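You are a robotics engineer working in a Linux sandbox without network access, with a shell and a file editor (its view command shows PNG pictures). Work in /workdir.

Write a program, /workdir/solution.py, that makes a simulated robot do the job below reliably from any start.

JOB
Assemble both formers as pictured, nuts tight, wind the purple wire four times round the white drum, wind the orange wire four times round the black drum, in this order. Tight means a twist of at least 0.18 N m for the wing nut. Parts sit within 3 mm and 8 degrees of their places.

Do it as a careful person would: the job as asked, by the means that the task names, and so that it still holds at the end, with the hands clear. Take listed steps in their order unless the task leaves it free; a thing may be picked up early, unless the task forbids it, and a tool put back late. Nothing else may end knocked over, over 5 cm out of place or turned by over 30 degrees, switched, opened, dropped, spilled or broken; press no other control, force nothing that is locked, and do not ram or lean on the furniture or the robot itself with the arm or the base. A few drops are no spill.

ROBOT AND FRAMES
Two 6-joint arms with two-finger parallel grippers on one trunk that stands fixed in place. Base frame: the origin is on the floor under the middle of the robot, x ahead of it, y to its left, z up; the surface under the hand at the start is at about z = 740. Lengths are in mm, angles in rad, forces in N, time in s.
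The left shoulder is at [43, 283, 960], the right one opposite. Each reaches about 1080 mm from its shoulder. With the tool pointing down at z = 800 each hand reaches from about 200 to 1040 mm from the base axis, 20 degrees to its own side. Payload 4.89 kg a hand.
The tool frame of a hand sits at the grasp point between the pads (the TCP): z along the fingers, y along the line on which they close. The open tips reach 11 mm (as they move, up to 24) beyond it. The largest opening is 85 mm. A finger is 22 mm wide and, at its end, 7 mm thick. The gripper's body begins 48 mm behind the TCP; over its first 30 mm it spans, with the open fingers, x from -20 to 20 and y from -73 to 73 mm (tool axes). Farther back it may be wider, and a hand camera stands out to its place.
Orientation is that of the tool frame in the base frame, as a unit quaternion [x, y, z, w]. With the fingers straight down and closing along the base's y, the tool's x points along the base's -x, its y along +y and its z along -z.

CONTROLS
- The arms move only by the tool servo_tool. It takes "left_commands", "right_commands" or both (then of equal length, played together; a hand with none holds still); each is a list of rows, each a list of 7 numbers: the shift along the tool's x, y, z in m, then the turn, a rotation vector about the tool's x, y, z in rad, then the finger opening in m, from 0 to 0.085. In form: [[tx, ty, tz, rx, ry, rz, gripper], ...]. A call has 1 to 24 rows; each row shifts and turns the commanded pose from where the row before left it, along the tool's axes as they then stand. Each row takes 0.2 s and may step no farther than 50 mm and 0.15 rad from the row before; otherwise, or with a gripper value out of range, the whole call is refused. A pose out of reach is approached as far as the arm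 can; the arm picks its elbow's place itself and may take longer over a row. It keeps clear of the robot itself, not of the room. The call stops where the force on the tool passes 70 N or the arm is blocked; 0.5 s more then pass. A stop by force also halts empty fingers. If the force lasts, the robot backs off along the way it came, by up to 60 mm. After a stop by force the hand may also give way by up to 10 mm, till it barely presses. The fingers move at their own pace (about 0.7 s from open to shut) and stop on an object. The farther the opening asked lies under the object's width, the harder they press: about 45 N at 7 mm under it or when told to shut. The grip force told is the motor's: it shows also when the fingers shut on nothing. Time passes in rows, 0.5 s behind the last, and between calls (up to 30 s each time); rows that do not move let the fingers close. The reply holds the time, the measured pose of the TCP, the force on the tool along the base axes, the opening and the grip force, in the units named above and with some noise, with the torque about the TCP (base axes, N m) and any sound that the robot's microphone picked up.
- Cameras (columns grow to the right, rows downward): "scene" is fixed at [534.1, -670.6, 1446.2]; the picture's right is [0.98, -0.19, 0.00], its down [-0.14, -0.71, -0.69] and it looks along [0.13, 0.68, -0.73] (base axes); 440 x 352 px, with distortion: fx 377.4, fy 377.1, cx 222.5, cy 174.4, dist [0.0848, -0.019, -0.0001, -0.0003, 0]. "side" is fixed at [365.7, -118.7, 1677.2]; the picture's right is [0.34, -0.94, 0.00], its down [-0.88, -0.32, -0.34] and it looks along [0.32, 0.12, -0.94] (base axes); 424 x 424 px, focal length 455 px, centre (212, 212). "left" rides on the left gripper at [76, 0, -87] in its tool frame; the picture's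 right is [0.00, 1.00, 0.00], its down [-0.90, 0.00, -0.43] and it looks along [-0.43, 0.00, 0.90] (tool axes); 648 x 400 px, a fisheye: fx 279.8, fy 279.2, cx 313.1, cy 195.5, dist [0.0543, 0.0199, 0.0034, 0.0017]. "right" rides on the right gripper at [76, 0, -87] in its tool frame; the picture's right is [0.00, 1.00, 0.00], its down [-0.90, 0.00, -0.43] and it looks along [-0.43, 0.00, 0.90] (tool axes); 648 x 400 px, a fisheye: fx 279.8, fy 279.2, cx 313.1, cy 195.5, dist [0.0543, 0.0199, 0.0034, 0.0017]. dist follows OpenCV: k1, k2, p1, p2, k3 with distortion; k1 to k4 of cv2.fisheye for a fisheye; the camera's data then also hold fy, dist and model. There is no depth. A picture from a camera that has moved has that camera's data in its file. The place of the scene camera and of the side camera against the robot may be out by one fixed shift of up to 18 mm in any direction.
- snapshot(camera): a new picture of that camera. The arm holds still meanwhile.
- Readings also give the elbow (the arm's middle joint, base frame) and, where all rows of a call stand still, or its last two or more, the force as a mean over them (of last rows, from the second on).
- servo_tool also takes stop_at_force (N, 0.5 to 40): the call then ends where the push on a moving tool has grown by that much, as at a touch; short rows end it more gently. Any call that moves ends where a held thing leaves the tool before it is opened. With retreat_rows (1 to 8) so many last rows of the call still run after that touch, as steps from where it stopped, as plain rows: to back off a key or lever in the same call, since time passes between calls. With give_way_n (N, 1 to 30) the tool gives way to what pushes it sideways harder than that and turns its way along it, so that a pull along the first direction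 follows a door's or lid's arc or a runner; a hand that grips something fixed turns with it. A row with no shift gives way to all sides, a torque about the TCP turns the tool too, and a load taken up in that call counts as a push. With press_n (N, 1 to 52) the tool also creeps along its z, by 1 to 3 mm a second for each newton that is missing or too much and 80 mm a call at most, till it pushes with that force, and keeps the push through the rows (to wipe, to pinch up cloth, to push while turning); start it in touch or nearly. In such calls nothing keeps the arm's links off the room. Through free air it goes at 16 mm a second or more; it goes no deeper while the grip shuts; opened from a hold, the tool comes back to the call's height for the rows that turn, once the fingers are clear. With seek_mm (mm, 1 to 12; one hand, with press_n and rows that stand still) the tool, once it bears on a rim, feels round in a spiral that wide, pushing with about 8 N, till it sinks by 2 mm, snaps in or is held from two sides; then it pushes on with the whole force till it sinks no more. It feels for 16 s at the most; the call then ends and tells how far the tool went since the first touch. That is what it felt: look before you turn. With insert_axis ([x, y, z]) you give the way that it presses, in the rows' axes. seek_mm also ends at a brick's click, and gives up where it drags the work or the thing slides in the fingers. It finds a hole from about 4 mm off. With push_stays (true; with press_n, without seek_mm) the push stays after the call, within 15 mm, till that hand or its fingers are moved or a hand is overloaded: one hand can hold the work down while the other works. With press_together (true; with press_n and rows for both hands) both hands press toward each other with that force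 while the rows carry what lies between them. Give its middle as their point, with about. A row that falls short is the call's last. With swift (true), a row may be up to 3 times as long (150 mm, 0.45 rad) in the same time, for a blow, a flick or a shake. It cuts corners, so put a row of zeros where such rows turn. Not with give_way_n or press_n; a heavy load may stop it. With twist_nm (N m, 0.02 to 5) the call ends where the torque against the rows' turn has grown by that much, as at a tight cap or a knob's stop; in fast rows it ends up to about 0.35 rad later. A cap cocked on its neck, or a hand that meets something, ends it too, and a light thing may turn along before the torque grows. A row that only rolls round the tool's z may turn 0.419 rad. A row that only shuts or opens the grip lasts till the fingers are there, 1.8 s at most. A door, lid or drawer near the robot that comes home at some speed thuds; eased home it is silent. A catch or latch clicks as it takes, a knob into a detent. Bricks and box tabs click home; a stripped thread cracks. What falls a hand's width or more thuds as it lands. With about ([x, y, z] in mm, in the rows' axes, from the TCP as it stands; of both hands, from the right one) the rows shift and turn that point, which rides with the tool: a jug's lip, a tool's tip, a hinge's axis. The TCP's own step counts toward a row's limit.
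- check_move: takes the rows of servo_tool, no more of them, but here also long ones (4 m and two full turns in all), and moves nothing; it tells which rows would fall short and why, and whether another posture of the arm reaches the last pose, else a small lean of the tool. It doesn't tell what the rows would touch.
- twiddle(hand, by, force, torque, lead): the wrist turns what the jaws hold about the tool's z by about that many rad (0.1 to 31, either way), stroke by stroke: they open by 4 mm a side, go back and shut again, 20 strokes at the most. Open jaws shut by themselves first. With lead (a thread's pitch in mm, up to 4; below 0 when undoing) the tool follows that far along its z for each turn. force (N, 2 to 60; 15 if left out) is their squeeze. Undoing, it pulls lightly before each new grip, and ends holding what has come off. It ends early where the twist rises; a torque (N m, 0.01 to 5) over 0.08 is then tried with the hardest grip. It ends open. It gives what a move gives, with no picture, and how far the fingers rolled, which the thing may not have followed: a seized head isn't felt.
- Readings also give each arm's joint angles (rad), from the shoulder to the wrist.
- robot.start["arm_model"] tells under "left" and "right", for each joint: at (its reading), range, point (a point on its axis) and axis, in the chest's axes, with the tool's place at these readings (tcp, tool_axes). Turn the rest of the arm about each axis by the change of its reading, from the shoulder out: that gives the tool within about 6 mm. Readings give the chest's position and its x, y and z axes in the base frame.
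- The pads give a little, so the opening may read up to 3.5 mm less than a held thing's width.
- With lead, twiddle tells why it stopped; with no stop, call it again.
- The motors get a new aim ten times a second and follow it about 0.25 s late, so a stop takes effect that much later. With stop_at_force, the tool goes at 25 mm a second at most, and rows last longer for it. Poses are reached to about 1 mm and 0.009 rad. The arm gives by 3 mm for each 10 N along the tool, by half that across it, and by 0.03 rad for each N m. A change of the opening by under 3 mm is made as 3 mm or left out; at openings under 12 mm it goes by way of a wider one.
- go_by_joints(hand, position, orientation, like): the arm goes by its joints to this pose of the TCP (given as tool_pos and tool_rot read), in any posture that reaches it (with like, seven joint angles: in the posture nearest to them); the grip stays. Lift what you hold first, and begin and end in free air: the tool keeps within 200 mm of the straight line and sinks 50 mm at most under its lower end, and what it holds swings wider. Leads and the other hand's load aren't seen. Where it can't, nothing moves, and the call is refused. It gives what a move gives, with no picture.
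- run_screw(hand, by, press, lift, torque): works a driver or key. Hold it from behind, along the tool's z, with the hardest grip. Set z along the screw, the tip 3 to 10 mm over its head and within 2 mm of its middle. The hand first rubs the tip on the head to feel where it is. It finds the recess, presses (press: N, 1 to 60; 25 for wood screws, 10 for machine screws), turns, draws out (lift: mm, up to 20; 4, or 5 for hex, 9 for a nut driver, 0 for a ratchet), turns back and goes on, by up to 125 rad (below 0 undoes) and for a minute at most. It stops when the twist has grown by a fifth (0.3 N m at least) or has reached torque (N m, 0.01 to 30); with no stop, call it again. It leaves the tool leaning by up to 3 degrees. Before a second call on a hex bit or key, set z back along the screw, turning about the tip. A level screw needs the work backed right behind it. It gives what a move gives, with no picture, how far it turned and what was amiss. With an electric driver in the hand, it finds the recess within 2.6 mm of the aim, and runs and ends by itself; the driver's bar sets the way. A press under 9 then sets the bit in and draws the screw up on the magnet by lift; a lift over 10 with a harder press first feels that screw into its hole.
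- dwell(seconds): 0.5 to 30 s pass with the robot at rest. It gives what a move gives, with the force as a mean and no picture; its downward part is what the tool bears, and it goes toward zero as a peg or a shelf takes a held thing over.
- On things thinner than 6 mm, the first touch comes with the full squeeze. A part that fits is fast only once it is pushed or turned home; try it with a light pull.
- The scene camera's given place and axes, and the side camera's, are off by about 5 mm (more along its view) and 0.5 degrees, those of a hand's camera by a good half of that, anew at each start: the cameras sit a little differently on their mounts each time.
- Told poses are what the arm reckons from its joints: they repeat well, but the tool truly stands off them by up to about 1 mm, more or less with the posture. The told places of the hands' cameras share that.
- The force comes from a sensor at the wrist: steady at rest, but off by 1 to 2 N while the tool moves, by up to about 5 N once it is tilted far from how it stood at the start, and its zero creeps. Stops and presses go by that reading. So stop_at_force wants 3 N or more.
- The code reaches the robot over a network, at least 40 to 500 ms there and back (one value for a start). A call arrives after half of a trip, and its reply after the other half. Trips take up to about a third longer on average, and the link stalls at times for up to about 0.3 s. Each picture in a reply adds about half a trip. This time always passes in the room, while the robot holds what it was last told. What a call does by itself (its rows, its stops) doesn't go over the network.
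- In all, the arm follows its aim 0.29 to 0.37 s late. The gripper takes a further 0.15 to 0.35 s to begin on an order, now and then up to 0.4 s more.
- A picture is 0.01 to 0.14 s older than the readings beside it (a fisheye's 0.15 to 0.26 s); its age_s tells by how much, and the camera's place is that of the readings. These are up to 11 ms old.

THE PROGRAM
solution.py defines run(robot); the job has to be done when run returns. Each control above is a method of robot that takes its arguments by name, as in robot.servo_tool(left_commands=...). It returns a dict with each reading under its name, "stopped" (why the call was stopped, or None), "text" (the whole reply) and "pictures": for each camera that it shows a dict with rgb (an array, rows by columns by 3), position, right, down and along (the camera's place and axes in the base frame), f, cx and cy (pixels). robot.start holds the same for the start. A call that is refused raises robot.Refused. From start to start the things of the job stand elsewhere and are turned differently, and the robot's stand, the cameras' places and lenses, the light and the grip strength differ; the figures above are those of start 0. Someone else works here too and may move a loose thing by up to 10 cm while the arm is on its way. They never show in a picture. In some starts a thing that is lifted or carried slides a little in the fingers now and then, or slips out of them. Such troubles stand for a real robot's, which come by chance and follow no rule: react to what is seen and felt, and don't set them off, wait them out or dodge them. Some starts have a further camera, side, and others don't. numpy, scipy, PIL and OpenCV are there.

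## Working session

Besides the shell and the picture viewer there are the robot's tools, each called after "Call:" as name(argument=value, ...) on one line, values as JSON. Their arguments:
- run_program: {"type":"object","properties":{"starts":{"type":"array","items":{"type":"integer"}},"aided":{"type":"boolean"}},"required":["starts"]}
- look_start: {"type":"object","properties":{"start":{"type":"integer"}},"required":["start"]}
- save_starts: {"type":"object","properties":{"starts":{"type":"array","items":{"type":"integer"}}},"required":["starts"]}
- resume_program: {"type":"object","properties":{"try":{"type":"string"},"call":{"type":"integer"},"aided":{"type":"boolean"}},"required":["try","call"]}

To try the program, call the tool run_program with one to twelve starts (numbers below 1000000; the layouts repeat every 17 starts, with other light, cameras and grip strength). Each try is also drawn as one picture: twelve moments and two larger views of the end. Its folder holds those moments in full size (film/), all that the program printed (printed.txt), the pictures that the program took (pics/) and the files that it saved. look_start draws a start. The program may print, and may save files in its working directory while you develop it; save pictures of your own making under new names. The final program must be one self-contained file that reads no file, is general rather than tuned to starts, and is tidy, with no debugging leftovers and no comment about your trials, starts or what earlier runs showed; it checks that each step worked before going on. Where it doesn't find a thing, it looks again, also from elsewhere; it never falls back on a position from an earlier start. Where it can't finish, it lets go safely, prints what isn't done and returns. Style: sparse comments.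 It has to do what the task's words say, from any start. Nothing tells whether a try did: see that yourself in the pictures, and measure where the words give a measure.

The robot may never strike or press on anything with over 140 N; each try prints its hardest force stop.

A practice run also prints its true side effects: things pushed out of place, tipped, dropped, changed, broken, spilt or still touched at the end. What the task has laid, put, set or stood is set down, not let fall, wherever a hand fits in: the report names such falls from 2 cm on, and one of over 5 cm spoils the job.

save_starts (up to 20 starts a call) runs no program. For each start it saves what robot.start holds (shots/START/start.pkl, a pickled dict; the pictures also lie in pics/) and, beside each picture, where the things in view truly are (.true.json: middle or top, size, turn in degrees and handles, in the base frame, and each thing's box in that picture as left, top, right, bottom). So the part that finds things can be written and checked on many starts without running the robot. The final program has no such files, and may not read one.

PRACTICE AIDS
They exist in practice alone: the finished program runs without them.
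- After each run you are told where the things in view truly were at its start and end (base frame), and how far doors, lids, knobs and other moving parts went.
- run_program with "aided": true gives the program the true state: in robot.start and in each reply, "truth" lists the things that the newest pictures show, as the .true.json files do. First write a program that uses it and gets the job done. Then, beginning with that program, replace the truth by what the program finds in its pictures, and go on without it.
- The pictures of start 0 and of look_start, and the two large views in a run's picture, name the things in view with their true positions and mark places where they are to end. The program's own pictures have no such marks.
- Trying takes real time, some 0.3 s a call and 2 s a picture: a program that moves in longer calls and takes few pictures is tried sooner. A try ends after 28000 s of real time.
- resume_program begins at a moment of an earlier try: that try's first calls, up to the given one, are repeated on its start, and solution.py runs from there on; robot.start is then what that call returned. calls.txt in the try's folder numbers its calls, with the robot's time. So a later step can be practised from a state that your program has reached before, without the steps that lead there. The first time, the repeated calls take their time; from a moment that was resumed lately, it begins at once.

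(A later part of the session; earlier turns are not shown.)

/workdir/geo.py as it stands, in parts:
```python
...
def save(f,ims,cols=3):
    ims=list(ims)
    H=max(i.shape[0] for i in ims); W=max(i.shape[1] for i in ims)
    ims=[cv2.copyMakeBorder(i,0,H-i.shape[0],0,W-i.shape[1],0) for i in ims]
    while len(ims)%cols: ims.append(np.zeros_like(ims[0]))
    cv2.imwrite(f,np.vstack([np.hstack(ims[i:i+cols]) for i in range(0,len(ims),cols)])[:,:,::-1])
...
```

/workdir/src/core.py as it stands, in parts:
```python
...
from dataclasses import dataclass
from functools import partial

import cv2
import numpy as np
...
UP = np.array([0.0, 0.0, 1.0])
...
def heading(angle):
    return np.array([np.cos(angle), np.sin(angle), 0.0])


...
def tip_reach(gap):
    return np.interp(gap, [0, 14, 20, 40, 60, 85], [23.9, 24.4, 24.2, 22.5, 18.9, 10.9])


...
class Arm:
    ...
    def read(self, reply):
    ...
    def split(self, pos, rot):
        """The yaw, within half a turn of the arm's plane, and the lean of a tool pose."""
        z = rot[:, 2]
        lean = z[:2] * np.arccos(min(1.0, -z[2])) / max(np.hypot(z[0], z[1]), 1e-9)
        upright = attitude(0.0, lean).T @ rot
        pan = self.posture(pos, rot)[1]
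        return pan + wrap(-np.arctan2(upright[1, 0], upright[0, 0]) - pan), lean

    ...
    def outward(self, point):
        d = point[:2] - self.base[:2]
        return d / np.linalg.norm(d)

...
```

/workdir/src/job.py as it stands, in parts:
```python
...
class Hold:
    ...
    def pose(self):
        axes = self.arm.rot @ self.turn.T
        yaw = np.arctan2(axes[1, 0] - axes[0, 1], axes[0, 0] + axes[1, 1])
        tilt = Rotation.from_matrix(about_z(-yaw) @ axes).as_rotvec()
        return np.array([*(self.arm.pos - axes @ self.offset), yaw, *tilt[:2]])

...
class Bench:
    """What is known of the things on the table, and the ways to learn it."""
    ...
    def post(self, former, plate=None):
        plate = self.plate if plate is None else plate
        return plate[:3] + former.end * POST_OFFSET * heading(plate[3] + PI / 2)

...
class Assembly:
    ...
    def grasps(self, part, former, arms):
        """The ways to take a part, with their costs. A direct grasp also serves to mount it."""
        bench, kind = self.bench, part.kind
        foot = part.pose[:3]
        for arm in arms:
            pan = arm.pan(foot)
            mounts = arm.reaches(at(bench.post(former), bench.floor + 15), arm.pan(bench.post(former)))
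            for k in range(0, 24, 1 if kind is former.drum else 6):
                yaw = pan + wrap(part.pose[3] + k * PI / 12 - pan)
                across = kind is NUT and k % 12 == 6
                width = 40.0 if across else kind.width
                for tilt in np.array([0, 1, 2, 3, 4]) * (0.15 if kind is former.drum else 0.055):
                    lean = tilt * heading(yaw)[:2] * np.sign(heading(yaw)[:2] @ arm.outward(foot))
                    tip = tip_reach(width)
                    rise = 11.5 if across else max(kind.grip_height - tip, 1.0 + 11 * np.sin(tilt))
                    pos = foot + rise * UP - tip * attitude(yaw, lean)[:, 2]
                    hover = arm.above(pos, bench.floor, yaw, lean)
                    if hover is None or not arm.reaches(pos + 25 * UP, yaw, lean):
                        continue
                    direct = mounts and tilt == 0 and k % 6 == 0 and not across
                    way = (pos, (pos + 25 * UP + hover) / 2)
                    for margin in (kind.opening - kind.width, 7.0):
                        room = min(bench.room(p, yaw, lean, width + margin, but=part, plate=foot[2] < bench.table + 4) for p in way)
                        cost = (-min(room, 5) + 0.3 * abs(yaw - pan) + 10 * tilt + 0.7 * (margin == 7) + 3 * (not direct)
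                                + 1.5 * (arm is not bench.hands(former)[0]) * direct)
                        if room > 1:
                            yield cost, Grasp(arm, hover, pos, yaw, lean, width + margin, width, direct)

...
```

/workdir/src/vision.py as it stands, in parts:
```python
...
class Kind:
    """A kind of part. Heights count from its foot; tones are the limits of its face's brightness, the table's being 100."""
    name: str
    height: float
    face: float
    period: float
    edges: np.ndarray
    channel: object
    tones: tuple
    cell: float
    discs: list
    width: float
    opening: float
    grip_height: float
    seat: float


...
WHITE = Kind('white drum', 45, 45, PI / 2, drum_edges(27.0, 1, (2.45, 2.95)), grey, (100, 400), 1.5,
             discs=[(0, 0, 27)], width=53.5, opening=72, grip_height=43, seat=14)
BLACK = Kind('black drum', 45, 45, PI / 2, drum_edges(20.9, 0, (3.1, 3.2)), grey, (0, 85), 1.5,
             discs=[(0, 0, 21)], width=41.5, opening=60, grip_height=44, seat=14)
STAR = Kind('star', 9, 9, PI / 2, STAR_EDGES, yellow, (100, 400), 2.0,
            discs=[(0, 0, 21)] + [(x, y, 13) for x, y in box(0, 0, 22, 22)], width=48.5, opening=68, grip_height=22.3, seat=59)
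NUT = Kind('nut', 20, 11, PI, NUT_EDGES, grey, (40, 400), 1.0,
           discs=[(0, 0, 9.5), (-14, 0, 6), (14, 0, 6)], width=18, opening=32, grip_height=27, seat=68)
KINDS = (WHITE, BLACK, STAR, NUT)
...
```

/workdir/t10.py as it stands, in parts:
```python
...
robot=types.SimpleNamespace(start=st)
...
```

```bash
cd /workdir && python - <<'E'
import re
p='src/job.py'; s=open(p).read()
old=s[s.index("                for tilt in np.array([0, 1, 2, 3, 4])"):s.index("                    pos = foot + rise * UP")]
new='''                for tilt, raised in product(np.linspace(0, kind.lean, 5), (11.5, 15.3) if across else (0.0,)):
                    lean = tilt * heading(yaw)[:2] * np.sign(heading(yaw)[:2] @ arm.outward(foot))
                    tip = tip_reach(width)
                    rise = raised or max(kind.grip_height - tip, 1.0 + 11 * np.sin(tilt))
'''
s=s.replace(old,new)
s=s.replace("+ 1.5 * (arm is not bench.hands(former)[0]) * direct)","+ 1.5 * (arm is not bench.hands(former)[0]) * direct + 0.2 * raised)")
open(p,'w').write(s)
p='src/core.py'; s=open(p).read()
s=s.replace("from functools import partial\n","from functools import partial\nfrom itertools import product\n")
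open(p,'w').write(s)
p='src/vision.py'; s=open(p).read()
s=s.replace("    grip_height: float\n","    grip_height: float\n    lean: float\n")
s=s.replace("grip_height=43, seat","grip_height=43, lean=0.6, seat").replace("grip_height=44, seat","grip_height=44, lean=0.6, seat").replace("grip_height=22.3, seat","grip_height=22.3, lean=0.22, seat").replace("grip_height=27, seat","grip_height=27, lean=0.45, seat")
open(p,'w').write(s)
E
python t10.py
cat > src/dev.py <<'E'


# ---- development only ----
import pickle, time, traceback
_run, _shots, _now = run, [], [0.0]
_log = open('log.txt', 'w')
np.set_printoptions(precision=2, suppress=True, linewidth=200)


def _short(v):
    if isinstance(v, (Kind, Former, Arm)):
        return v.name
    if isinstance(v, Part):
        return '%s%s' % (v.kind.name, v.pose[:4])
    if isinstance(v, Grasp):
        return 'G(%s %s yaw %.2f lean %s open %.0f direct %s)' % (v.arm.name, v.pos, v.yaw, v.lean, v.opening, v.direct)
    if isinstance(v, np.ndarray):
        return str(v) if v.size < 8 else 'arr%s%s' % (v.shape, v[0])
    if isinstance(v, (list, tuple)):
        return '[' + ', '.join(_short(x) for x in v[:8]) + ']'
    if isinstance(v, float):
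        return '%.2f' % v
    if isinstance(v, View):
        return 'view'
    return str(v)[:60]


_stack = []


def _trace(owner, *names):
    for name in names:
        f = owner[name] if isinstance(owner, dict) else getattr(owner, name, None)
        if f is None:
            continue

        def g(*a, _f=f, _n=name, **k):
            pad = '  ' * len(_stack)
            print('%6.1f %s> %s(%s)' % (_now[0], pad, _n, ', '.join(_short(x) for x in a[0 if isinstance(owner, dict) else 1:])), file=_log, flush=True)
            _stack.append(_n)
            try:
                r = _f(*a, **k)
            except Exception as e:
                print('%6.1f %s! %s: %r' % (_now[0], pad, _n, e), file=_log, flush=True)
                raise
            finally:
                _stack.pop()
            if r is not None:
                print('%6.1f %s< %s = %s' % (_now[0], pad, _n, _short(r)), file=_log, flush=True)
            return r
        if isinstance(owner, dict):
            owner[name] = g
        else:
            setattr(owner, name, g)


for _c in (Bench, Assembly, Winding):
    _trace(_c, *[n for n, f in vars(_c).items() if callable(f) and not n.startswith('__')
                 and n not in ('post', 'hands', 'ground', 'clearance', 'room', 'park', 'bring', 'grasps', 'wide_aims', 'orbit', 'turn', 'pinch_pose', 'looks', 'reachable')])
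_look, _refine = Arm.look, refine


def _looked(arm):
    view = _look(arm)
    view.tag, view.arm, view.time, view.truth = '/'.join(_stack), arm.name, _now[0], _truth[0]
    d = {k: v for k, v in vars(view).items() if k not in ('tone', 'clear')}
    d.update(rgb=view.rgb.astype(np.uint8), table_colour=arm.table_colour, error=arm.camera_error, post=[b.post(f, b.plates[arm]) for b in _benches if arm in b.plates for f in b.formers])
    _shots.append(d)
    print('%6.1f        picture %d' % (_now[0], len(_shots) - 1), file=_log, flush=True)
    return view


def refine(views, kind, pose, *a, **k):
    r = _refine(views, kind, pose, *a, **k)
    if _stack and _stack[-1] in ('look_in_hand', 'confirm', 'seated'):
        print('              fit', kind.name, 'from', pose, 'by', r[0] - pose, 'share %.2f' % r[1], file=_log, flush=True)
    return r


Arm.look = _looked
_truth, _benches, _init = [None], [], Bench.__init__


def _made(self, robot):
    _benches.append(self)
    _init(self, robot)


Bench.__init__ = _made


class _Spy:
    def __init__(self, robot):
        self._r, self.start, self.Refused, self._n = robot, robot.start, robot.Refused, 0

    def __getattr__(self, name):
        def call(**k):
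            r = getattr(self._r, name)(**k)
            self._n += 1
            _truth[0] = r.get('truth', _truth[0])
            if 'time_s' in r and name != 'snapshot':
                _now[0] = r['time_s']
                hands = [h for h in ('left', 'right') if h + '_commands' in k or k.get('hand') == h] or [_last[0]]
                _last[0] = hands[0]
                for h in hands:
                    opts = {a: b for a, b in k.items() if not a.endswith('commands') and a not in ('insert_axis', 'seconds')}
                    print('%6.1f          #%d %s %s%s %s -> %s gap %.1f F %s tz %.2f %s %s' % (
                        _now[0], self._n, h[0], name[:5], len(k.get(h + '_commands', ())) or '', opts or '', np.array(r[h + '_tool_pos']), r[h + '_finger_gap'],
                        np.array(r[h + '_force']), r[h + '_ft_torque'][2], (r.get('stopped') or '')[:70], r.get('sound') or ''), file=_log, flush=True)
            return r
        return call


_last = ['left']


def run(robot):
    try:
        _run(_Spy(robot))
    except Exception:
        traceback.print_exc()
    print('ended at %.0f s' % _now[0])
    pickle.dump(_shots, open('shots.pkl', 'wb'))
    _log.close()
E
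cat > mk.sh <<'E'
#!/bin/sh
cd /workdir
if [ "$1" = final ]; then cat src/core.py src/vision.py src/job.py > solution.py; else cat src/core.py src/vision.py src/job.py src/dev.py > solution.py; fi
python -m py_compile solution.py && python -m pyflakes solution.py 2>/dev/null | head
E
chmod +x mk.sh; rm -f src/tmp.py; ./mk.sh; tail -3 runs/021_start0/calls.txt | cut -c1-300
```

```text
 0 (703,-74) | wR | bR | sL | sR | nL | nR~0x(6)@0,0 >R
 1 (703,-76) | wL | bR | sL | sR NONE [779.  10.] | nR
 2 (802,25) | wL | bL~0@0,0 >R | sL | sR~3@-14,-8 >R | nL~0x(6)@0,0 >L | nR
 3 (703,-25) | wR | bL | sL | sR | nL | nR
 4 (802,-74) | wR | bL~9@0,0 >R | sL | sR | nR~0x(5)@0,0 >L | nR
 5 (702,-75) | wR | bR | sL | sR | nL~0x(6)@0,0 >L | nR
 6 (803,-25) | wR~17@0,0 >L | bL~0@0,0 >R | sL~6@0,0 >L | sR | nR~0x@0,0 >L | nR
 7 (752,-124) | wR | bR | sR | sR | nL | nL~26(3)@-14,-8 >R
 8 (802,25) | wL | bR | sL | sR~9@0,0 >R | nL | nR~19@0,0 >R
 9 (803,-74) | wL | bR~17@0,0 >R | sL~3@0,0 >L | sR | nL | nR
10 (703,-75) | wR | bL | sR | sR(5) | nL | nR(2)
11 (703,-24) | wL | bR | sL | sR | nL(5) | nL~0x(6)@0,0 >R
12 (804,-75) | wR~17@0,0 >L | bL~0@0,0 >R | sL | sR | nL | nR
13 (702,73) | wL | bL | sL | sR | nR~19(2)@-14,8 >L | nR
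14 (802,-125) | wR | bL~9@0,0 >R | sL~6@-20,16 >L | sR | nL | nR
15 (751,-75) | wR~9@0,0 >L | bL~9@0,0 >R | sL | sR | nR~0x@0,0 >L | nR
194 379.4 s servo_tool
195 381.3 s servo_tool
196 381.4 s snapshot
```

```bash
cd /workdir && python - <<'E'
p='src/job.py'; s=open(p).read()
old=s[s.index("                for tilt, raised in product("):s.index("                    pos = foot + rise * UP")]
new='''                for tilt in kind.lean * np.linspace(-1, 1, 9):
                    lean = tilt * heading(yaw)[:2]
                    tip = tip_reach(width)
                    rise = 11.5 if across else max(kind.grip_height - tip, 1.0 + 11 * np.sin(abs(tilt)))
'''
s=s.replace(old,new)
s=s.replace(" + 0.2 * raised)",")").replace("+ 10 * tilt +","+ 10 * abs(tilt) +")
open(p,'w').write(s)
p='src/core.py'; s=open(p).read()
s=s.replace("from itertools import product\n","")
open(p,'w').write(s)
E
time python t10.py; ./mk.sh
```

```text
 0 (703,-74) | wR | bR | sL | sR | nL | nR~0x(6)@0,0 >R
 1 (703,-76) | wL | bR | sL | sR | nR~26(3)@0,0 >L | nR
 2 (802,25) | wL | bL~0@0,0 >R | sL | sR~3@-14,-8 >R | nL~0x(6)@0,0 >L | nR
 3 (703,-25) | wR | bL | sL | sR | nL | nR
 4 (802,-74) | wR | bL~9@0,0 >R | sL | sR | nR~0x(5)@0,0 >L | nR
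 5 (702,-75) | wR | bR | sL | sR | nL~0x(6)@0,0 >L | nR
 6 (803,-25) | wR~17@0,0 >L | bL~0@0,0 >R | sL~6@0,0 >L | sR | nR~0x@0,0 >L | nR
 7 (752,-124) | wR | bR | sR | sR | nL | nL~26(3)@-14,-8 >R
 8 (802,25) | wL | bR | sL | sR~9@0,0 >R | nL | nR~19@0,0 >R
 9 (803,-74) | wL | bR~17@0,0 >R | sL~3@0,0 >L | sR | nL | nR
10 (703,-75) | wR | bL | sR | sR(5) | nL | nL~0x(6)@0,0 >R
11 (703,-24) | wL | bR | sL | sR | nL(5) | nL~0x(6)@0,0 >R
12 (804,-75) | wR~17@0,0 >L | bL~0@0,0 >R | sL | sR | nL | nR
13 (702,73) | wL | bL | sL | sR | nL~19x(4)@0,0 >L | nR
14 (802,-125) | wR | bL~9@0,0 >R | sL~6@-20,16 >L | sR | nL | nR
15 (751,-75) | wR~9@0,0 >L | bL~9@0,0 >R | sL | sR | nR~0x@0,0 >L | nR
real	0m34.104s
user	0m34.182s
sys	0m0.052s
```

Call:
run_program(starts=[0,18], aided=true)

```text
start 0: the program ran to its end; ended at 121 s after 71 calls; force stops 0; side effects: none; picture: runs/024_start0/film.png
truly, at the start (base frame, mm): white drum middle [861.0, -91.0, 762.0], turned 79.0 degrees; keeper star middle [843.0, 103.0, 744.0], turned -88.0 degrees; black drum middle [856.0, 19.0, 762.0], turned -75.0 degrees; keeper star middle [838.0, -199.0, 744.0], turned 164.0 degrees; wing nut middle [629.0, -172.0, 750.0], turned 90.0 degrees; wing nut middle [558.0, -55.0, 750.0], turned 122.0 degrees; purple wire middle [659.0, 235.0, 741.0]; orange wire middle [662.0, -383.0, 741.0]
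truly, at the end (base frame, mm): white drum middle [861.0, -91.0, 762.0], turned 79.0 degrees; keeper star middle [843.0, 103.0, 744.0], turned -88.0 degrees; black drum middle [856.0, 19.0, 762.0], turned -75.0 degrees; keeper star middle [838.0, -199.0, 744.0], turned 164.0 degrees; wing nut middle [629.0, -172.0, 750.0], turned 90.0 degrees; wing nut middle [558.0, -55.0, 750.0], turned 122.0 degrees; purple wire middle [659.0, 235.0, 741.0]; orange wire middle [662.0, -383.0, 741.0]
Trying again: no hand can take the white drum
Trying again: no hand can take the white drum
Trying again: no hand can take the white drum
Trying again: no hand can take the white drum
Trying again: no hand can take the white drum
Trying again: no hand can take the white drum
Trying again: no hand can take the white drum
Trying again: no hand can take the white drum
Trying again: no hand can take the white drum
Trying again: no hand can take the white drum
Stopped: the white drum could not be put on the large former
Not done: the white drum of the large former; the black drum of the small former; the star of the large former; the star of the small former; the nut of the large former; the nut of the small former; winding the purple wire; winding the orange wire
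ended at 121 s

start 18: the program ran to its end; ended at 291 s after 161 calls; force stops 0; side effects: none; picture: runs/024_start18/film.png
truly, at the start (base frame, mm): white drum middle [789.0, -123.0, 762.0], turned 102.0 degrees; keeper star middle [803.0, 98.0, 744.0], turned -85.0 degrees; black drum middle [621.0, -19.0, 762.0], turned 11.0 degrees; keeper star middle [860.0, -348.0, 744.0], turned 39.0 degrees; wing nut middle [779.0, 10.0, 750.0], turned 140.0 degrees; wing nut middle [584.0, -129.0, 750.0], turned -90.0 degrees; purple wire middle [659.0, 235.0, 741.0]; orange wire middle [662.0, -383.0, 741.0]
truly, at the end (base frame, mm): white drum middle [703.0, 35.0, 777.0], turned 91.0 degrees; keeper star middle [704.0, -76.0, 752.0], turned -120.0 degrees; black drum middle [702.0, -185.0, 777.0], turned 0.0 degrees; keeper star middle [860.0, -348.0, 744.0], turned 39.0 degrees; wing nut middle [779.0, 10.0, 750.0], turned 140.0 degrees; wing nut middle [584.0, -129.0, 750.0], turned -90.0 degrees; purple wire middle [659.0, 235.0, 741.0]; orange wire middle [662.0, -383.0, 741.0]
Trying again: the star would not go on the post
Stopped: what the left hand held slipped out
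Not done: the star of the large former; the star of the small former; the nut of the large former; the nut of the small former; winding the purple wire; winding the orange wire
ended at 291 s
```

```bash
cd /workdir && ls runs/024_start0; grep -v '#' runs/024_start0/log.txt | cut -c1-260 | head -50
```

```text
calls.txt
film
film.png
log.txt
pics
printed.txt
shots.pkl
solution.py
   0.0 > survey()
   0.0   > calibrate(left)
   5.2        picture 0
   9.0        picture 1
  12.5        picture 2
  15.6        picture 3
  20.9        picture 4
  25.4        picture 5
  30.3        picture 6
  34.8        picture 7
  34.8   < calibrate = [view, view, view, view, view, view, view, view]
  34.8   > calibrate(right)
  44.6        picture 8
  49.8        picture 9
  53.4        picture 10
  56.5        picture 11
  61.8        picture 12
  66.4        picture 13
  71.5        picture 14
  76.0        picture 15
  76.0   < calibrate = [view, view, view, view, view, view, view, view]
  76.0   > scan([view, view, view, view, view, view, view, view], [732.87 -74.86], [260, 480], 0.45)
  76.0   < scan = [white drum[860.38 -91.08 739.45   1.37], black drum[856.19  19.25 739.45   0.26], star[ 837.5  -199.43  739.45    1.29], star[842.76 103.27 739.45   0.03], nut[ 628.   -172.05  739.45    1.57], nut[557.44 -54.71 739.45   2.13]]
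  76.0 > mount(white drum, large)
  76.0   > choose(white drum, large)
  76.0   < choose = white drum[860.38 -91.08 739.45   1.37]
  76.0   > take(white drum[860.38 -91.08 739.45   1.37], large)
  76.0     > best_grasp(white drum[860.38 -91.08 739.45   1.37], large, [left, right])
  76.0     ! best_grasp: Trouble('no hand can take the white drum')
  76.0   ! take: Trouble('no hand can take the white drum')
  76.0   > recover(large)
  88.8   > choose(white drum, large)
  88.8   < choose = white drum[860.38 -91.08 739.45   1.37]
  88.8   > take(white drum[860.38 -91.08 739.45   1.37], large)
  88.8     > best_grasp(white drum[860.38 -91.08 739.45   1.37], large, [left, right])
  88.8     ! best_grasp: Trouble('no hand can take the white drum')
  88.8   ! take: Trouble('no hand can take the white drum')
  88.8   > recover(large)
  91.6   > choose(white drum, large)
  91.6   < choose = white drum[860.38 -91.08 739.45   1.37]
  91.6   > take(white drum[860.38 -91.08 739.45   1.37], large)
  91.6     > best_grasp(white drum[860.38 -91.08 739.45   1.37], large, [left, right])
  91.6     ! best_grasp: Trouble('no hand can take the white drum')
  91.6   ! take: Trouble('no hand can take the white drum')
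  91.6   > recover(large)
  94.4   > choose(white drum, large)
  94.4   < choose = white drum[860.38 -91.08 739.45   1.37]
  94.4   > take(white drum[860.38 -91.08 739.45   1.37], large)
  94.4     > best_grasp(white drum[860.38 -91.08 739.45   1.37], large, [left, right])
  94.4     ! best_grasp: Trouble('no hand can take the white drum')
```

```bash
cd /workdir && sed -n '/> mount/,$p' runs/024_start18/log.txt | cut -c1-200
```

```text
  73.7 > mount(white drum, large)
  73.7   > choose(white drum, large)
  73.7   < choose = white drum[ 789.43 -124.31  740.03    0.21]
  73.7   > take(white drum[ 789.43 -124.31  740.03    0.21], large)
  73.7     > best_grasp(white drum[ 789.43 -124.31  740.03    0.21], large, [left, right])
  73.7     < best_grasp = G(left [ 789.43 -124.31  783.03] yaw 0.21 lean [0. 0.] open 72 direct True)
  91.7          #51 r servo20  -> [ 431.2 -431.1 1019.4] gap 85.1 F [-0.3  0.2 -0.3] tz -0.01  
  95.7          #52 l servo16  -> [ 774.2 -111.3  886. ] gap 85.1 F [ 0.1 -0.4  0.4] tz -0.02  
  96.6          #53 l servo1  -> [ 773.9 -112.4  890.4] gap 85.1 F [-0.2  0.   0.2] tz -0.02  
  96.6     > look_closely(left, white drum[ 789.43 -124.31  740.03    0.21])
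  97.9          #54 l dwell  -> [ 774.  -112.3  890.4] gap 85.1 F [-0.5 -0.5  0. ] tz -0.01  
  97.9        picture 16
  97.9       > scan([view], [ 789.43 -124.31  740.03    0.21    0.      0.  ], [135, 135], 0.65)
  97.9       < scan = [white drum[ 789.11 -124.19  740.03    0.21], nut[779.24   8.93 740.03   2.47]]
  97.9     < look_closely = True
  97.9     > best_grasp(white drum[ 789.11 -124.19  740.03    0.21], large, [left])
  97.9     < best_grasp = G(left [ 789.11 -124.19  783.03] yaw 0.21 lean [0. 0.] open 72 direct True)
 100.9          #56 l servo1  -> [ 772.3 -112.8  890.1] gap 72.4 F [-0.4 -0.5  0.1] tz 0.00  
 106.2          #57 l servo20 {'stop_at_force': 5} -> [ 788.8 -123.6  782.9] gap 72.4 F [-0.2 -0.3  0.6] tz 0.02  
 107.2          #58 l servo1  -> [ 789.7 -125.   783.1] gap 72.4 F [-0.6 -0.5 -0.2] tz 0.00  
 108.2          #59 l servo1  -> [ 789.1 -123.6  783.2] gap 72.4 F [ 0.  -0.2 -0.7] tz 0.00  
 109.2          #60 l servo1  -> [ 788.4 -124.5  781.8] gap 72.4 F [-0.4 -0.3 -0.1] tz 0.00  
 110.2          #61 l servo1  -> [ 789.2 -124.1  783.7] gap 72.4 F [-0.3 -0.7  0.7] tz 0.01  
 112.5          #62 l servo1  -> [ 789.3 -124.   783.7] gap 53.6 F [-0.8  0.  -0.1] tz 0.00  
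 114.3          #63 l servo5  -> [ 773.  -111.6  890.1] gap 53.6 F [-0.7 -0.1 -0.6] tz -0.01  
 114.3   < take = G(left [ 789.11 -124.19  783.03] yaw 0.21 lean [0. 0.] open 72 direct True)
 114.3   > put_on(large)
 114.3     > best_stand([[703.4   33.32 754.37]], [-0.    1.57  3.14  4.71], 72, 0.00)
 114.3     < best_stand = [[703.4   33.32 754.37], -0.00]
 114.3     > over_post(large, -0.00)
 116.8          #64 l servo4  -> [703.4  32.6 889.6] gap 53.6 F [-0.4 -0.7 -0.7] tz -0.01  
 118.7          #65 l servo1  -> [703.9  33.4 874.8] gap 53.6 F [-0.5 -0.2 -0.5] tz 0.00  
 118.7       > look_in_hand()
 119.9          #66 l dwell  -> [704.   33.4 874.8] gap 53.6 F [-0.2 -0.1 -0.4] tz 0.00  
 119.9        picture 17
              fit white drum from [703.95  34.56 831.14   0.1    0.     0.  ] by [ 0.32 -1.83  0.   -0.1   0.    0.  ] share 0.61
              fit white drum from [703.95  33.06 831.14  -0.    -0.    -0.  ] by [ 0.94 -0.09  0.57  0.    0.01 -0.02] share 0.68
              fit white drum from [704.27  32.73 831.14   0.    -0.    -0.  ] by [ 0.62  0.24  0.58  0.    0.01 -0.02] share 0.68
              fit white drum from [704.9   32.97 831.14   0.    -0.    -0.  ] by [-0.44 -0.48  0.   -0.    0.    0.  ] share 0.67
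 119.9       < look_in_hand = view
 121.5          #68 l servo1  -> [703.2  33.6 873.6] gap 53.6 F [ 0.1 -0.6 -0.8] tz 0.00  
 122.6          #69 l servo1  -> [703.4  34.6 874.1] gap 53.6 F [-0.3 -0.5 -0.2] tz -0.01  
 123.6          #70 l servo1  -> [703.   33.8 873.8] gap 53.6 F [-0.7  0.  -0.8] tz 0.00  
 124.7          #71 l servo1  -> [703.   33.7 873.6] gap 53.6 F [-0.7 -0.7 -0.7] tz -0.01  
 124.7     < over_post = [703.46  33.33 740.37]
 124.7     > slide_on(754.37)
 129.7          #72 l servo20 {'stop_at_force': 5.0} -> [703.4  34.9 797.7] gap 53.6 F [ 0.3 -0.5  1.4] tz 0.00 stopped in row 20 (left hand): the force on the tool changed by as muc 
 129.7     < slide_on = True
 129.7     > let_go(72)
 131.1          #73 l servo1  -> [703.4  34.9 797.7] gap 71.6 F [-0.3 -0.1  0.5] tz -0.01  
 132.8          #74 l servo4  -> [702.7  35.  889.7] gap 71.6 F [-0.4 -0.5 -0.2] tz -0.01  
 132.8   > confirm(left, white drum, large)
 134.2          #75 l dwell  -> [702.7  34.9 890. ] gap 71.6 F [-0.4 -0.4  0.3] tz -0.01  
 134.2        picture 18
              fit white drum from [703.4   33.32 754.37  -0.     0.     0.  ] by [-0.95  0.51  1.52  0.01  0.    0.  ] share 0.89
 134.2 > mount(black drum, small)
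 134.2   > choose(black drum, small)
 134.2   < choose = black drum[621.16 -20.79 740.03   0.2 ]
 134.2   > take(black drum[621.16 -20.79 740.03   0.2 ], small)
 134.2     > best_grasp(black drum[621.16 -20.79 740.03   0.2 ], small, [left, right])
 134.2     < best_grasp = G(right [621.16 -20.79 784.03] yaw 0.20 lean [0. 0.] open 60 direct True)
 139.2          #77 l servo12  -> [ 430.7  429.7 1019.4] gap 71.6 F [-0.4  0.  -0.2] tz -0.02  
 143.3          #78 r servo12  -> [620.7 -20.9 889.5] gap 85.1 F [-0.5 -0.1 -0.1] tz 0.00  
 143.3     > look_closely(right, black drum[621.16 -20.79 740.03   0.2 ])
 144.4          #79 r dwell  -> [620.7 -20.9 889.5] gap 85.1 F [-0.7 -0.1  0. ] tz 0.00  
 144.4        picture 19
 144.4       > scan([view], [621.16 -20.79 740.03   0.2    0.     0.  ], [135, 135], 0.65)
 144.4       < scan = [black drum[621.86 -20.16 740.03   0.19], nut[ 585.44 -129.66  740.03    1.56]]
 144.4     < look_closely = True
 144.4     > best_grasp(black drum[621.86 -20.16 740.03   0.19], small, [right])
 144.4     < best_grasp = G(right [621.86 -20.16 784.03] yaw 0.19 lean [0. 0.] open 60 direct True)
 148.2          #81 r servo1  -> [622.1 -20.2 890.7] gap 60.4 F [-0.3 -0.3 -0.2] tz 0.00  
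 153.2          #82 r servo19 {'stop_at_force': 5} -> [621.9 -20.3 784.5] gap 60.0 F [-0.5 -0.3  0.4] tz 0.01  
 154.2          #83 r servo1  -> [621.9 -20.2 783.4] gap 60.0 F [-0.4 -0.2  0.3] tz 0.02  
 155.2          #84 r servo1  -> [622.  -20.1 784.6] gap 60.4 F [-0.1 -0.1  0.2] tz 0.00  
 157.2          #85 r servo1  -> [621.7 -19.6 784.6] gap 41.6 F [-0.1 -0.6 -0.2] tz 0.01  
 159.0          #86 r servo5  -> [622.1 -20.1 889.5] gap 41.6 F [-1.  -0.4 -1. ] tz 0.00  
 159.0   < take = G(right [621.86 -20.16 784.03] yaw 0.19 lean [0. 0.] open 60 direct True)
 159.0   > put_on(small)
 159.0     > best_stand([[ 703.21 -186.68  754.37]], [-0.    1.57  3.14  4.71], 60, 0.00)
 159.0     < best_stand = [[ 703.21 -186.68  754.37], -0.00]
 159.0     > over_post(small, -0.00)
 160.8          #87 r servo5  -> [ 703.4 -186.3  889.3] gap 41.6 F [-0.4  0.  -0.7] tz 0.00  
 161.9          #88 r servo1  -> [ 705.  -185.5  874. ] gap 41.6 F [-0.3 -0.4 -0.6] tz 0.00  
 161.9       > look_in_hand()
 163.1          #89 r dwell  -> [ 704.9 -185.5  874. ] gap 41.6 F [-0.4 -0.1 -0.7] tz 0.01  
 163.1        picture 20
              fit black drum from [ 705.05 -186.09  829.43    0.      0.      0.  ] by [ 0.55 -0.23  0.   -0.    0.    0.  ] share 0.79
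              fit black drum from [ 705.05 -186.09  829.43   -0.     -0.     -0.  ] by [ 1.72 -0.55 -1.11 -0.   -0.01  0.  ] share 0.81
              fit black drum from [ 705.6  -186.32  829.43   -0.     -0.     -0.  ] by [ 1.23 -0.31 -1.15 -0.   -0.01  0.  ] share 0.82
              fit black drum from [ 706.83 -186.63  829.43   -0.     -0.     -0.  ] by [-1.13  0.33  0.    0.    0.    0.  ] share 0.85
 163.1       < look_in_hand = view
 164.8          #91 r servo1  -> [ 703.  -185.   874.5] gap 41.6 F [-0.2 -0.4 -0.6] tz 0.00  
 165.8          #92 r servo1  -> [ 704.  -186.3  874.7] gap 41.6 F [-0.1 -0.8 -0.4] tz 0.00  
 166.8          #93 r servo1  -> [ 703.  -185.1  874.4] gap 41.6 F [-0.5 -0.8 -0.5] tz -0.01  
 167.8          #94 r servo1  -> [ 704.2 -185.6  874. ] gap 41.6 F [-0.7 -0.6 -0.8] tz -0.01  
 167.8     < over_post = [ 704.15 -186.38  739.7 ]
 167.8     > slide_on(753.70)
 170.1          #95 r servo20 {'stop_at_force': 5.0} -> [ 704.  -186.   850.2] gap 41.6 F [-1.3 -0.2 -0.7] tz -0.02 stopped in row 8 (right hand): the force on the tool changed by as muc 
 178.7          #96 r servo3 {'press_n': 10, 'seek_mm': 3} -> [ 702.9 -184.9  798.7] gap 41.6 F [ 0.4 -0.6  0.7] tz 0.00 stopped in row 3 (right hand): it sank and bears again, or is held fro 
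 180.0          #97 r servo2 {'stop_at_force': 5.0} -> [ 702.9 -184.9  798.7] gap 41.6 F [ 0.  -0.4  1.2] tz 0.00 stopped in row 2 (right hand): the force on the tool changed by as muc 
 180.0     < slide_on = True
 180.0     > let_go(60)
 181.4          #98 r servo1  -> [ 702.9 -184.9  798.7] gap 60.4 F [-0.3 -0.1  0.3] tz 0.00  
 183.1          #99 r servo4  -> [ 702.3 -184.9  889.3] gap 60.4 F [-0.3 -0.7 -0.5] tz 0.00  
 183.1   > confirm(right, black drum, small)
 184.3          #100 r dwell  -> [ 702.3 -184.9  889.1] gap 60.4 F [-0.1 -0.5 -0.7] tz 0.00  
 184.3        picture 21
              fit black drum from [ 704.14 -186.44  753.7    -0.      0.      0.  ] by [-0.13  0.48 -0.76 -0.    0.    0.  ] share 0.71
 184.3 > mount(star, large)
 184.3   > choose(star, large)
 184.3   < choose = star[803.97  96.74 740.03   0.09]
 184.3   > take(star[803.97  96.74 740.03   0.09], large)
 184.3     > best_grasp(star[803.97  96.74 740.03   0.09], large, [left, right])
 184.3     < best_grasp = G(left [803.97  96.74 762.33] yaw 0.09 lean [0. 0.] open 68 direct True)
 187.6          #102 r servo10  -> [ 429.6 -429.  1020. ] gap 60.4 F [0.  0.1 0.1] tz 0.00  
 191.2          #103 l servo13  -> [803.9  96.  890.5] gap 85.1 F [-0.5  0.   0.3] tz -0.01  
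 191.2     > look_closely(left, star[803.97  96.74 740.03   0.09])
 192.3          #104 l dwell  -> [803.8  96.5 890.5] gap 85.1 F [-0.5  0.2  0. ] tz -0.01  
 192.3        picture 22
 192.3       > scan([view], [803.97  96.74 740.03   0.09   0.     0.  ], [135, 135], 0.65)
 192.3       < scan = [star[803.51  96.66 740.03   0.09], nut[779.03   8.21 740.03   2.45]]
 192.3     < look_closely = True
 192.3     > best_grasp(star[803.51  96.66 740.03   0.09], large, [left])
 192.3     < best_grasp = G(left [803.51  96.66 762.33] yaw 0.09 lean [0. 0.] open 68 direct True)
 194.9          #106 l servo1  -> [804.   96.4 889.9] gap 68.4 F [-0.6  0.3 -0.3] tz 0.00  
 200.9          #107 l servo23 {'stop_at_force': 5} -> [804.   96.9 762.6] gap 68.4 F [-0.4 -0.4  0.1] tz -0.01  
 201.9          #108 l servo1  -> [802.9  96.3 762.1] gap 68.4 F [0.3 0.2 0.3] tz -0.01  
 202.9          #109 l servo1  -> [803.3  97.4 762.6] gap 68.4 F [ 0.  -0.4  0.1] tz -0.01  
 203.9          #110 l servo1  -> [804.   95.9 761.7] gap 68.4 F [0.2 0.4 0.1] tz -0.02  
 204.9          #111 l servo1  -> [802.9  97.2 762.7] gap 68.4 F [-0.9  0.1 -0.2] tz 0.01  
 207.2          #112 l servo1  -> [803.1  97.3 763.1] gap 48.5 F [-0.5  0.6 -0.1] tz 0.02  
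 209.3          #113 l servo6  -> [803.   96.5 889.4] gap 48.5 F [-0.6  0.  -0.5] tz -0.01  
 209.3   < take = G(left [803.51  96.66 762.33] yaw 0.09 lean [0. 0.] open 68 direct True)
 209.3   > put_on(large)
 209.3     > best_stand([[703.4   33.32 799.37]], [-0.    1.57  3.14  4.71], 68, 0.00)
 209.3     < best_stand = [[703.4   33.32 799.37], -0.00]
 209.3     > over_post(large, -0.00)
 210.7          #114 l servo3  -> [703.1  34.1 889.7] gap 48.5 F [ 0.   0.7 -0.6] tz 0.01  
 211.9          #115 l servo1  -> [703.   33.9 854. ] gap 48.5 F [-0.5  0.5 -0.3] tz 0.00  
 211.9       > look_in_hand()
 213.0          #116 l dwell  -> [703.1  33.9 853.7] gap 48.5 F [-0.5  0.5 -0.1] tz 0.00  
 213.0        picture 23
              fit star from [701.5   31.09 830.64   0.     0.     0.  ] by [ 0.15  1.23  0.   -0.    0.    0.  ] share 0.82
              fit star from [703.5   33.09 830.64  -0.    -0.01  -0.  ] by [-1.48 -0.79 -0.53 -0.    0.    0.  ] share 0.85
              fit star from [701.65  32.31 830.64  -0.    -0.01  -0.  ] by [ 0.38 -0.01 -0.53 -0.    0.    0.  ] share 0.85
              fit star from [702.02  32.3  830.64  -0.    -0.01  -0.  ] by [-0.34 -0.05  0.   -0.    0.    0.  ] share 0.84
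 213.0       < look_in_hand = view
 214.6          #118 l servo1  -> [705.1  34.  853.3] gap 48.5 F [-0.5  0.3 -0.2] tz 0.00  
 215.6          #119 l servo1  -> [705.5  34.9 853.6] gap 48.5 F [-0.5  0.2 -0.2] tz -0.01  
 216.6          #120 l servo1  -> [704.9  35.1 853.2] gap 48.5 F [-0.1  0.3 -0.7] tz 0.00  
 217.6          #121 l servo1  -> [704.5  34.3 853.5] gap 48.5 F [-0.2  0.3 -0.3] tz 0.00  
 217.6     < over_post = [703.64  33.15 740.37]
 217.6     > slide_on(799.37)
 219.8          #122 l servo9 {'stop_at_force': 5.0} -> [705.3  33.9 833.4] gap 48.5 F [-0.6  0.   0.8] tz 0.01 stopped in row 8 (left hand): the force on the tool changed by as much 
 223.7          #123 l servo3 {'press_n': 10, 'seek_mm': 3} -> [703.6  34.7 825. ] gap 48.5 F [-0.8  0.2  1.2] tz 0.00 stopped in row 3 (left hand): it sank and bears again, or is held from 
 224.9          #124 l servo2 {'stop_at_force': 5.0} -> [703.6  34.7 825. ] gap 48.5 F [-0.6  0.4  1.3] tz 0.01 stopped in row 2 (left hand): the force on the tool changed by as much 
 229.8          #125 l servo3 {'press_n': 10, 'seek_mm': 3} -> [702.5  34.9 825.4] gap 48.5 F [0.4 0.4 0.5] tz 0.00 stopped in row 3 (left hand): it sank and bears again, or is held from 
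 229.8     < slide_on = False
 229.8     > over_post(large, 0.03)
 231.2          #126 l servo3  -> [702.   34.7 889.7] gap 48.5 F [-0.4  0.   0.4] tz -0.01  
 232.2          #127 l servo1  -> [705.3  34.6 889.8] gap 48.5 F [-0.7  0.  -0.7] tz 0.00  
 233.3          #128 l servo1  -> [704.7  34.7 853.6] gap 48.5 F [-0.4  0.2  0. ] tz -0.01  
 233.3       > look_in_hand()
 234.5          #129 l dwell  -> [704.7  34.7 853.7] gap 48.5 F [-0.3  0.3 -0.2] tz 0.00  
 234.5        picture 24
              fit star from [703.29  33.18 830.63   0.     0.     0.  ] by [-0.18  0.59  0.    0.03  0.    0.  ] share 0.84
              fit star from [703.29  33.18 830.63   0.03   0.    -0.  ] by [ 0.3   0.7  -0.73 -0.   -0.    0.  ] share 0.89
              fit star from [703.11  33.77 830.63   0.03   0.    -0.  ] by [ 0.48  0.11 -0.72  0.   -0.    0.  ] share 0.89
              fit star from [703.59  33.87 830.63   0.03   0.    -0.  ] by [-0.47 -0.08  0.   -0.    0.    0.  ] share 0.86
 234.5       < look_in_hand = view
 236.2          #131 l servo1  -> [704.7  34.8 853.6] gap 48.5 F [-0.2  0.1  0.2] tz -0.01  
 237.2          #132 l servo1  -> [705.1  33.7 853.4] gap 48.5 F [-0.1  0.1 -0.6] tz 0.01  
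 238.2          #133 l servo1  -> [705.5  34.8 853.1] gap 48.5 F [-0.7 -0.3 -0.2] tz -0.01  
 239.2          #134 l servo1  -> [704.2  34.1 853.2] gap 48.5 F [ 0.   0.3 -0.7] tz 0.01  
 239.2     < over_post = [703.47  33.32 740.37]
 239.2     > slide_on(799.37)
 241.4          #135 l servo9 {'stop_at_force': 5.0} -> [704.2  33.8 832.2] gap 48.5 F [-1.1  0.1  0.3] tz 0.01 stopped in row 8 (left hand): the force on the tool changed by as much 
 246.3          #136 l servo3 {'press_n': 10, 'seek_mm': 3} -> [703.7  34.8 825.1] gap 48.5 F [-1.3  0.6  1.4] tz 0.01 stopped in row 3 (left hand): it sank and bears again, or is held from 
 247.5          #137 l servo2 {'stop_at_force': 5.0} -> [703.6  34.8 825.1] gap 48.5 F [-0.3  0.   0.1] tz 0.02 stopped in row 2 (left hand): the force on the tool changed by as much 
 252.4          #138 l servo3 {'press_n': 10, 'seek_mm': 3} -> [702.5  34.8 825.3] gap 48.5 F [1.1 0.1 0.4] tz -0.01 stopped in row 3 (left hand): it sank and bears again, or is held from 
 252.4     < slide_on = False
 252.4     > over_post(large, -0.03)
 253.8          #139 l servo3  -> [702.1  34.8 890.1] gap 48.5 F [ 0.  -0.2 -1.1] tz 0.00  
 254.8          #140 l servo1  -> [705.2  33.8 890.3] gap 48.5 F [-0.4  0.1 -0.5] tz 0.00  
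 255.9          #141 l servo1  -> [705.3  33.7 852.9] gap 48.5 F [-0.9  0.5 -0.4] tz 0.00  
 255.9       > look_in_hand()
 257.1          #142 l dwell  -> [705.2  33.7 853. ] gap 48.5 F [-0.6  0.3 -0.3] tz -0.01  
 257.1        picture 25
              fit star from [703.43  32.9  829.94   0.     0.     0.  ] by [ 0.3  -0.25  0.   -0.03  0.    0.  ] share 0.79
              fit star from [703.43  32.9  829.94  -0.03   0.     0.01] by [ 0.69 -0.18 -0.76  0.   -0.    0.  ] share 0.85
              fit star from [703.73  32.65 829.94  -0.03   0.     0.01] by [ 0.39  0.07 -0.75  0.   -0.    0.  ] share 0.85
              fit star from [704.12  32.72 829.94  -0.03   0.     0.01] by [-0.46 -0.06  0.   -0.    0.    0.  ] share 0.84
 257.1       < look_in_hand = view
 258.5          #144 l servo1  -> [705.  35. 854.] gap 48.5 F [-0.4  0.2 -0.3] tz 0.02  
 259.6          #145 l servo1  -> [704.9  34.1 852.6] gap 48.5 F [ 0.1 -0.3 -0.4] tz 0.02  
 260.6          #146 l servo1  -> [705.   34.  853.6] gap 48.5 F [-0.3 -0.3 -0.1] tz 0.01  
 261.6          #147 l servo1  -> [705.2  35.  853.6] gap 48.5 F [ 0.   0.2 -0.3] tz 0.00  
 261.6     < over_post = [703.66  33.25 740.37]
 261.6     > slide_on(799.37)
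 263.8          #148 l servo9 {'stop_at_force': 5.0} -> [705.   34.7 833. ] gap 48.5 F [-0.1 -0.1  0.5] tz 0.00 stopped in row 8 (left hand): the force on the tool changed by as much 
 267.9          #149 l servo3 {'press_n': 10, 'seek_mm': 3} -> [703.6  34.9 825. ] gap 48.5 F [-0.7 -0.1  1.4] tz 0.00 stopped in row 3 (left hand): it sank and bears again, or is held from 
 269.1          #150 l servo2 {'stop_at_force': 5.0} -> [703.6  34.9 825. ] gap 48.5 F [-0.1 -0.1  1.2] tz 0.01 stopped in row 2 (left hand): the force on the tool changed by as much 
 274.5          #151 l servo3 {'press_n': 10, 'seek_mm': 3} -> [702.6  34.7 825.2] gap 48.5 F [ 0.9 -0.2  0.3] tz 0.00 stopped in row 3 (left hand): it sank and bears again, or is held from 
 274.5     < slide_on = False
 274.5   ! put_on: Trouble('the star would not go on the post')
 274.5   > recover(large)
 275.7          #152 l dwell  -> [702.6  34.8 825.2] gap 48.5 F [ 0.9 -0.1  0.2] tz 0.00  
 277.1          #153 l servo3  -> [702.1  34.9 890. ] gap 48.5 F [-0.6  0.1 -0.4] tz 0.00  
 278.2          #154 l dwell  -> [702.2  34.8 890.1] gap 48.5 F [-0.1  0.  -0.5] tz -0.02  
 278.2     > set_down(left)
 278.2       > best_stand([[703.3  -76.68 748.03], [689.3  -68.68 748.03], [683.3  -60.68 748.03], [673.3  -60.68 748.03]], arr(12,)-0.0008626543408947798, 62.50)
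 278.2       < best_stand = [[703.3  -76.68 748.03], 5.76]
 279.9          #155 l servo4  -> [705.3 -76.5 889.8] gap 48.5 F [-0.3  0.4 -1. ] tz 0.01  
 279.9       > look_in_hand()
 281.1          #156 l dwell  -> [705.2 -76.3 890. ] gap 48.5 F [ 0.   0.2 -0.6] tz 0.01  
 281.1        picture 26
              fit star from [703.54 -76.52 866.93   1.05   0.     0.  ] by [ 0.35 -0.12  0.   -0.    0.    0.  ] share 0.88
              fit star from [703.54 -76.52 866.93  -0.53   0.01  -0.  ] by [ 0.84 -0.41 -0.86  0.   -0.01  0.  ] share 0.90
              fit star from [703.89 -76.63 866.93  -0.53   0.01  -0.  ] by [ 0.49 -0.3  -0.87 -0.   -0.01  0.  ] share 0.90
              fit star from [704.38 -76.93 866.93  -0.53   0.01  -0.  ] by [-0.45  0.34  0.    0.    0.    0.  ] share 0.84
 281.1       < look_in_hand = view
 282.6          #158 l servo1  -> [704.6 -76.1 889.6] gap 48.5 F [-0.4  0.4 -0.3] tz 0.00  
 285.4          #159 l servo22 {'stop_at_force': 5.0} -> [704.7 -76.1 836.1] gap 19.6 F [0.2 0.3 0.1] tz 0.02 stopped in row 12 (left hand): the held thing left the tool; the comma 
 285.4     ! set_down: Trouble('what the left hand held slipped out')
 285.4   ! recover: Trouble('what the left hand held slipped out')
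 285.4 ! mount: Trouble('what the left hand held slipped out')
 286.9          #160 l servo3  -> [704.7 -76.  890.4] gap 0.0 F [ 0.  -0.2 -0.4] tz 0.01  
 290.8          #161 l servo15  -> [ 429.4  429.6 1019.5] gap 0.0 F [ 0.3 -0.1 -0.4] tz 0.00  
```

```bash
cd /workdir && for r in 008 010 012 021; do echo == $r; grep -n -i 'star' runs/${r}_start0/printed.txt | head -8 | cut -c1-220; done; grep -n -i -A25 'def .*star\|def mount\|def place' runs/012_start0/solution.py | head -90
```

```text
== 008
== 010
== 012
== 021
```

```bash
cd /workdir && cat > sh.py <<'E'
import sys,pickle,numpy as np,cv2
from PIL import Image
def load(run): return pickle.load(open('runs/%s/shots.pkl'%run,'rb'))
if __name__=='__main__':
    run,cols,scale=sys.argv[1],int(sys.argv[2]),float(sys.argv[3]); S=load(run); ims=[]
    for i in map(int,sys.argv[4:]):
        im=cv2.resize(S[i]['rgb'],None,fx=scale,fy=scale,interpolation=cv2.INTER_CUBIC)
        cv2.putText(im,'%d %s %s'%(i,S[i]['arm'][0],S[i]['tag'].split('/')[-1]),(4,18),0,0.6,(255,255,0),1); ims.append(im)
    while len(ims)%cols: ims.append(0*ims[0])
    Image.fromarray(np.vstack([np.hstack(ims[i:i+cols]) for i in range(0,len(ims),cols)])).save('v/a.png')
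E
python sh.py 024_start18 2 1.2 18 22 23 26
```

```text
(no output)
```

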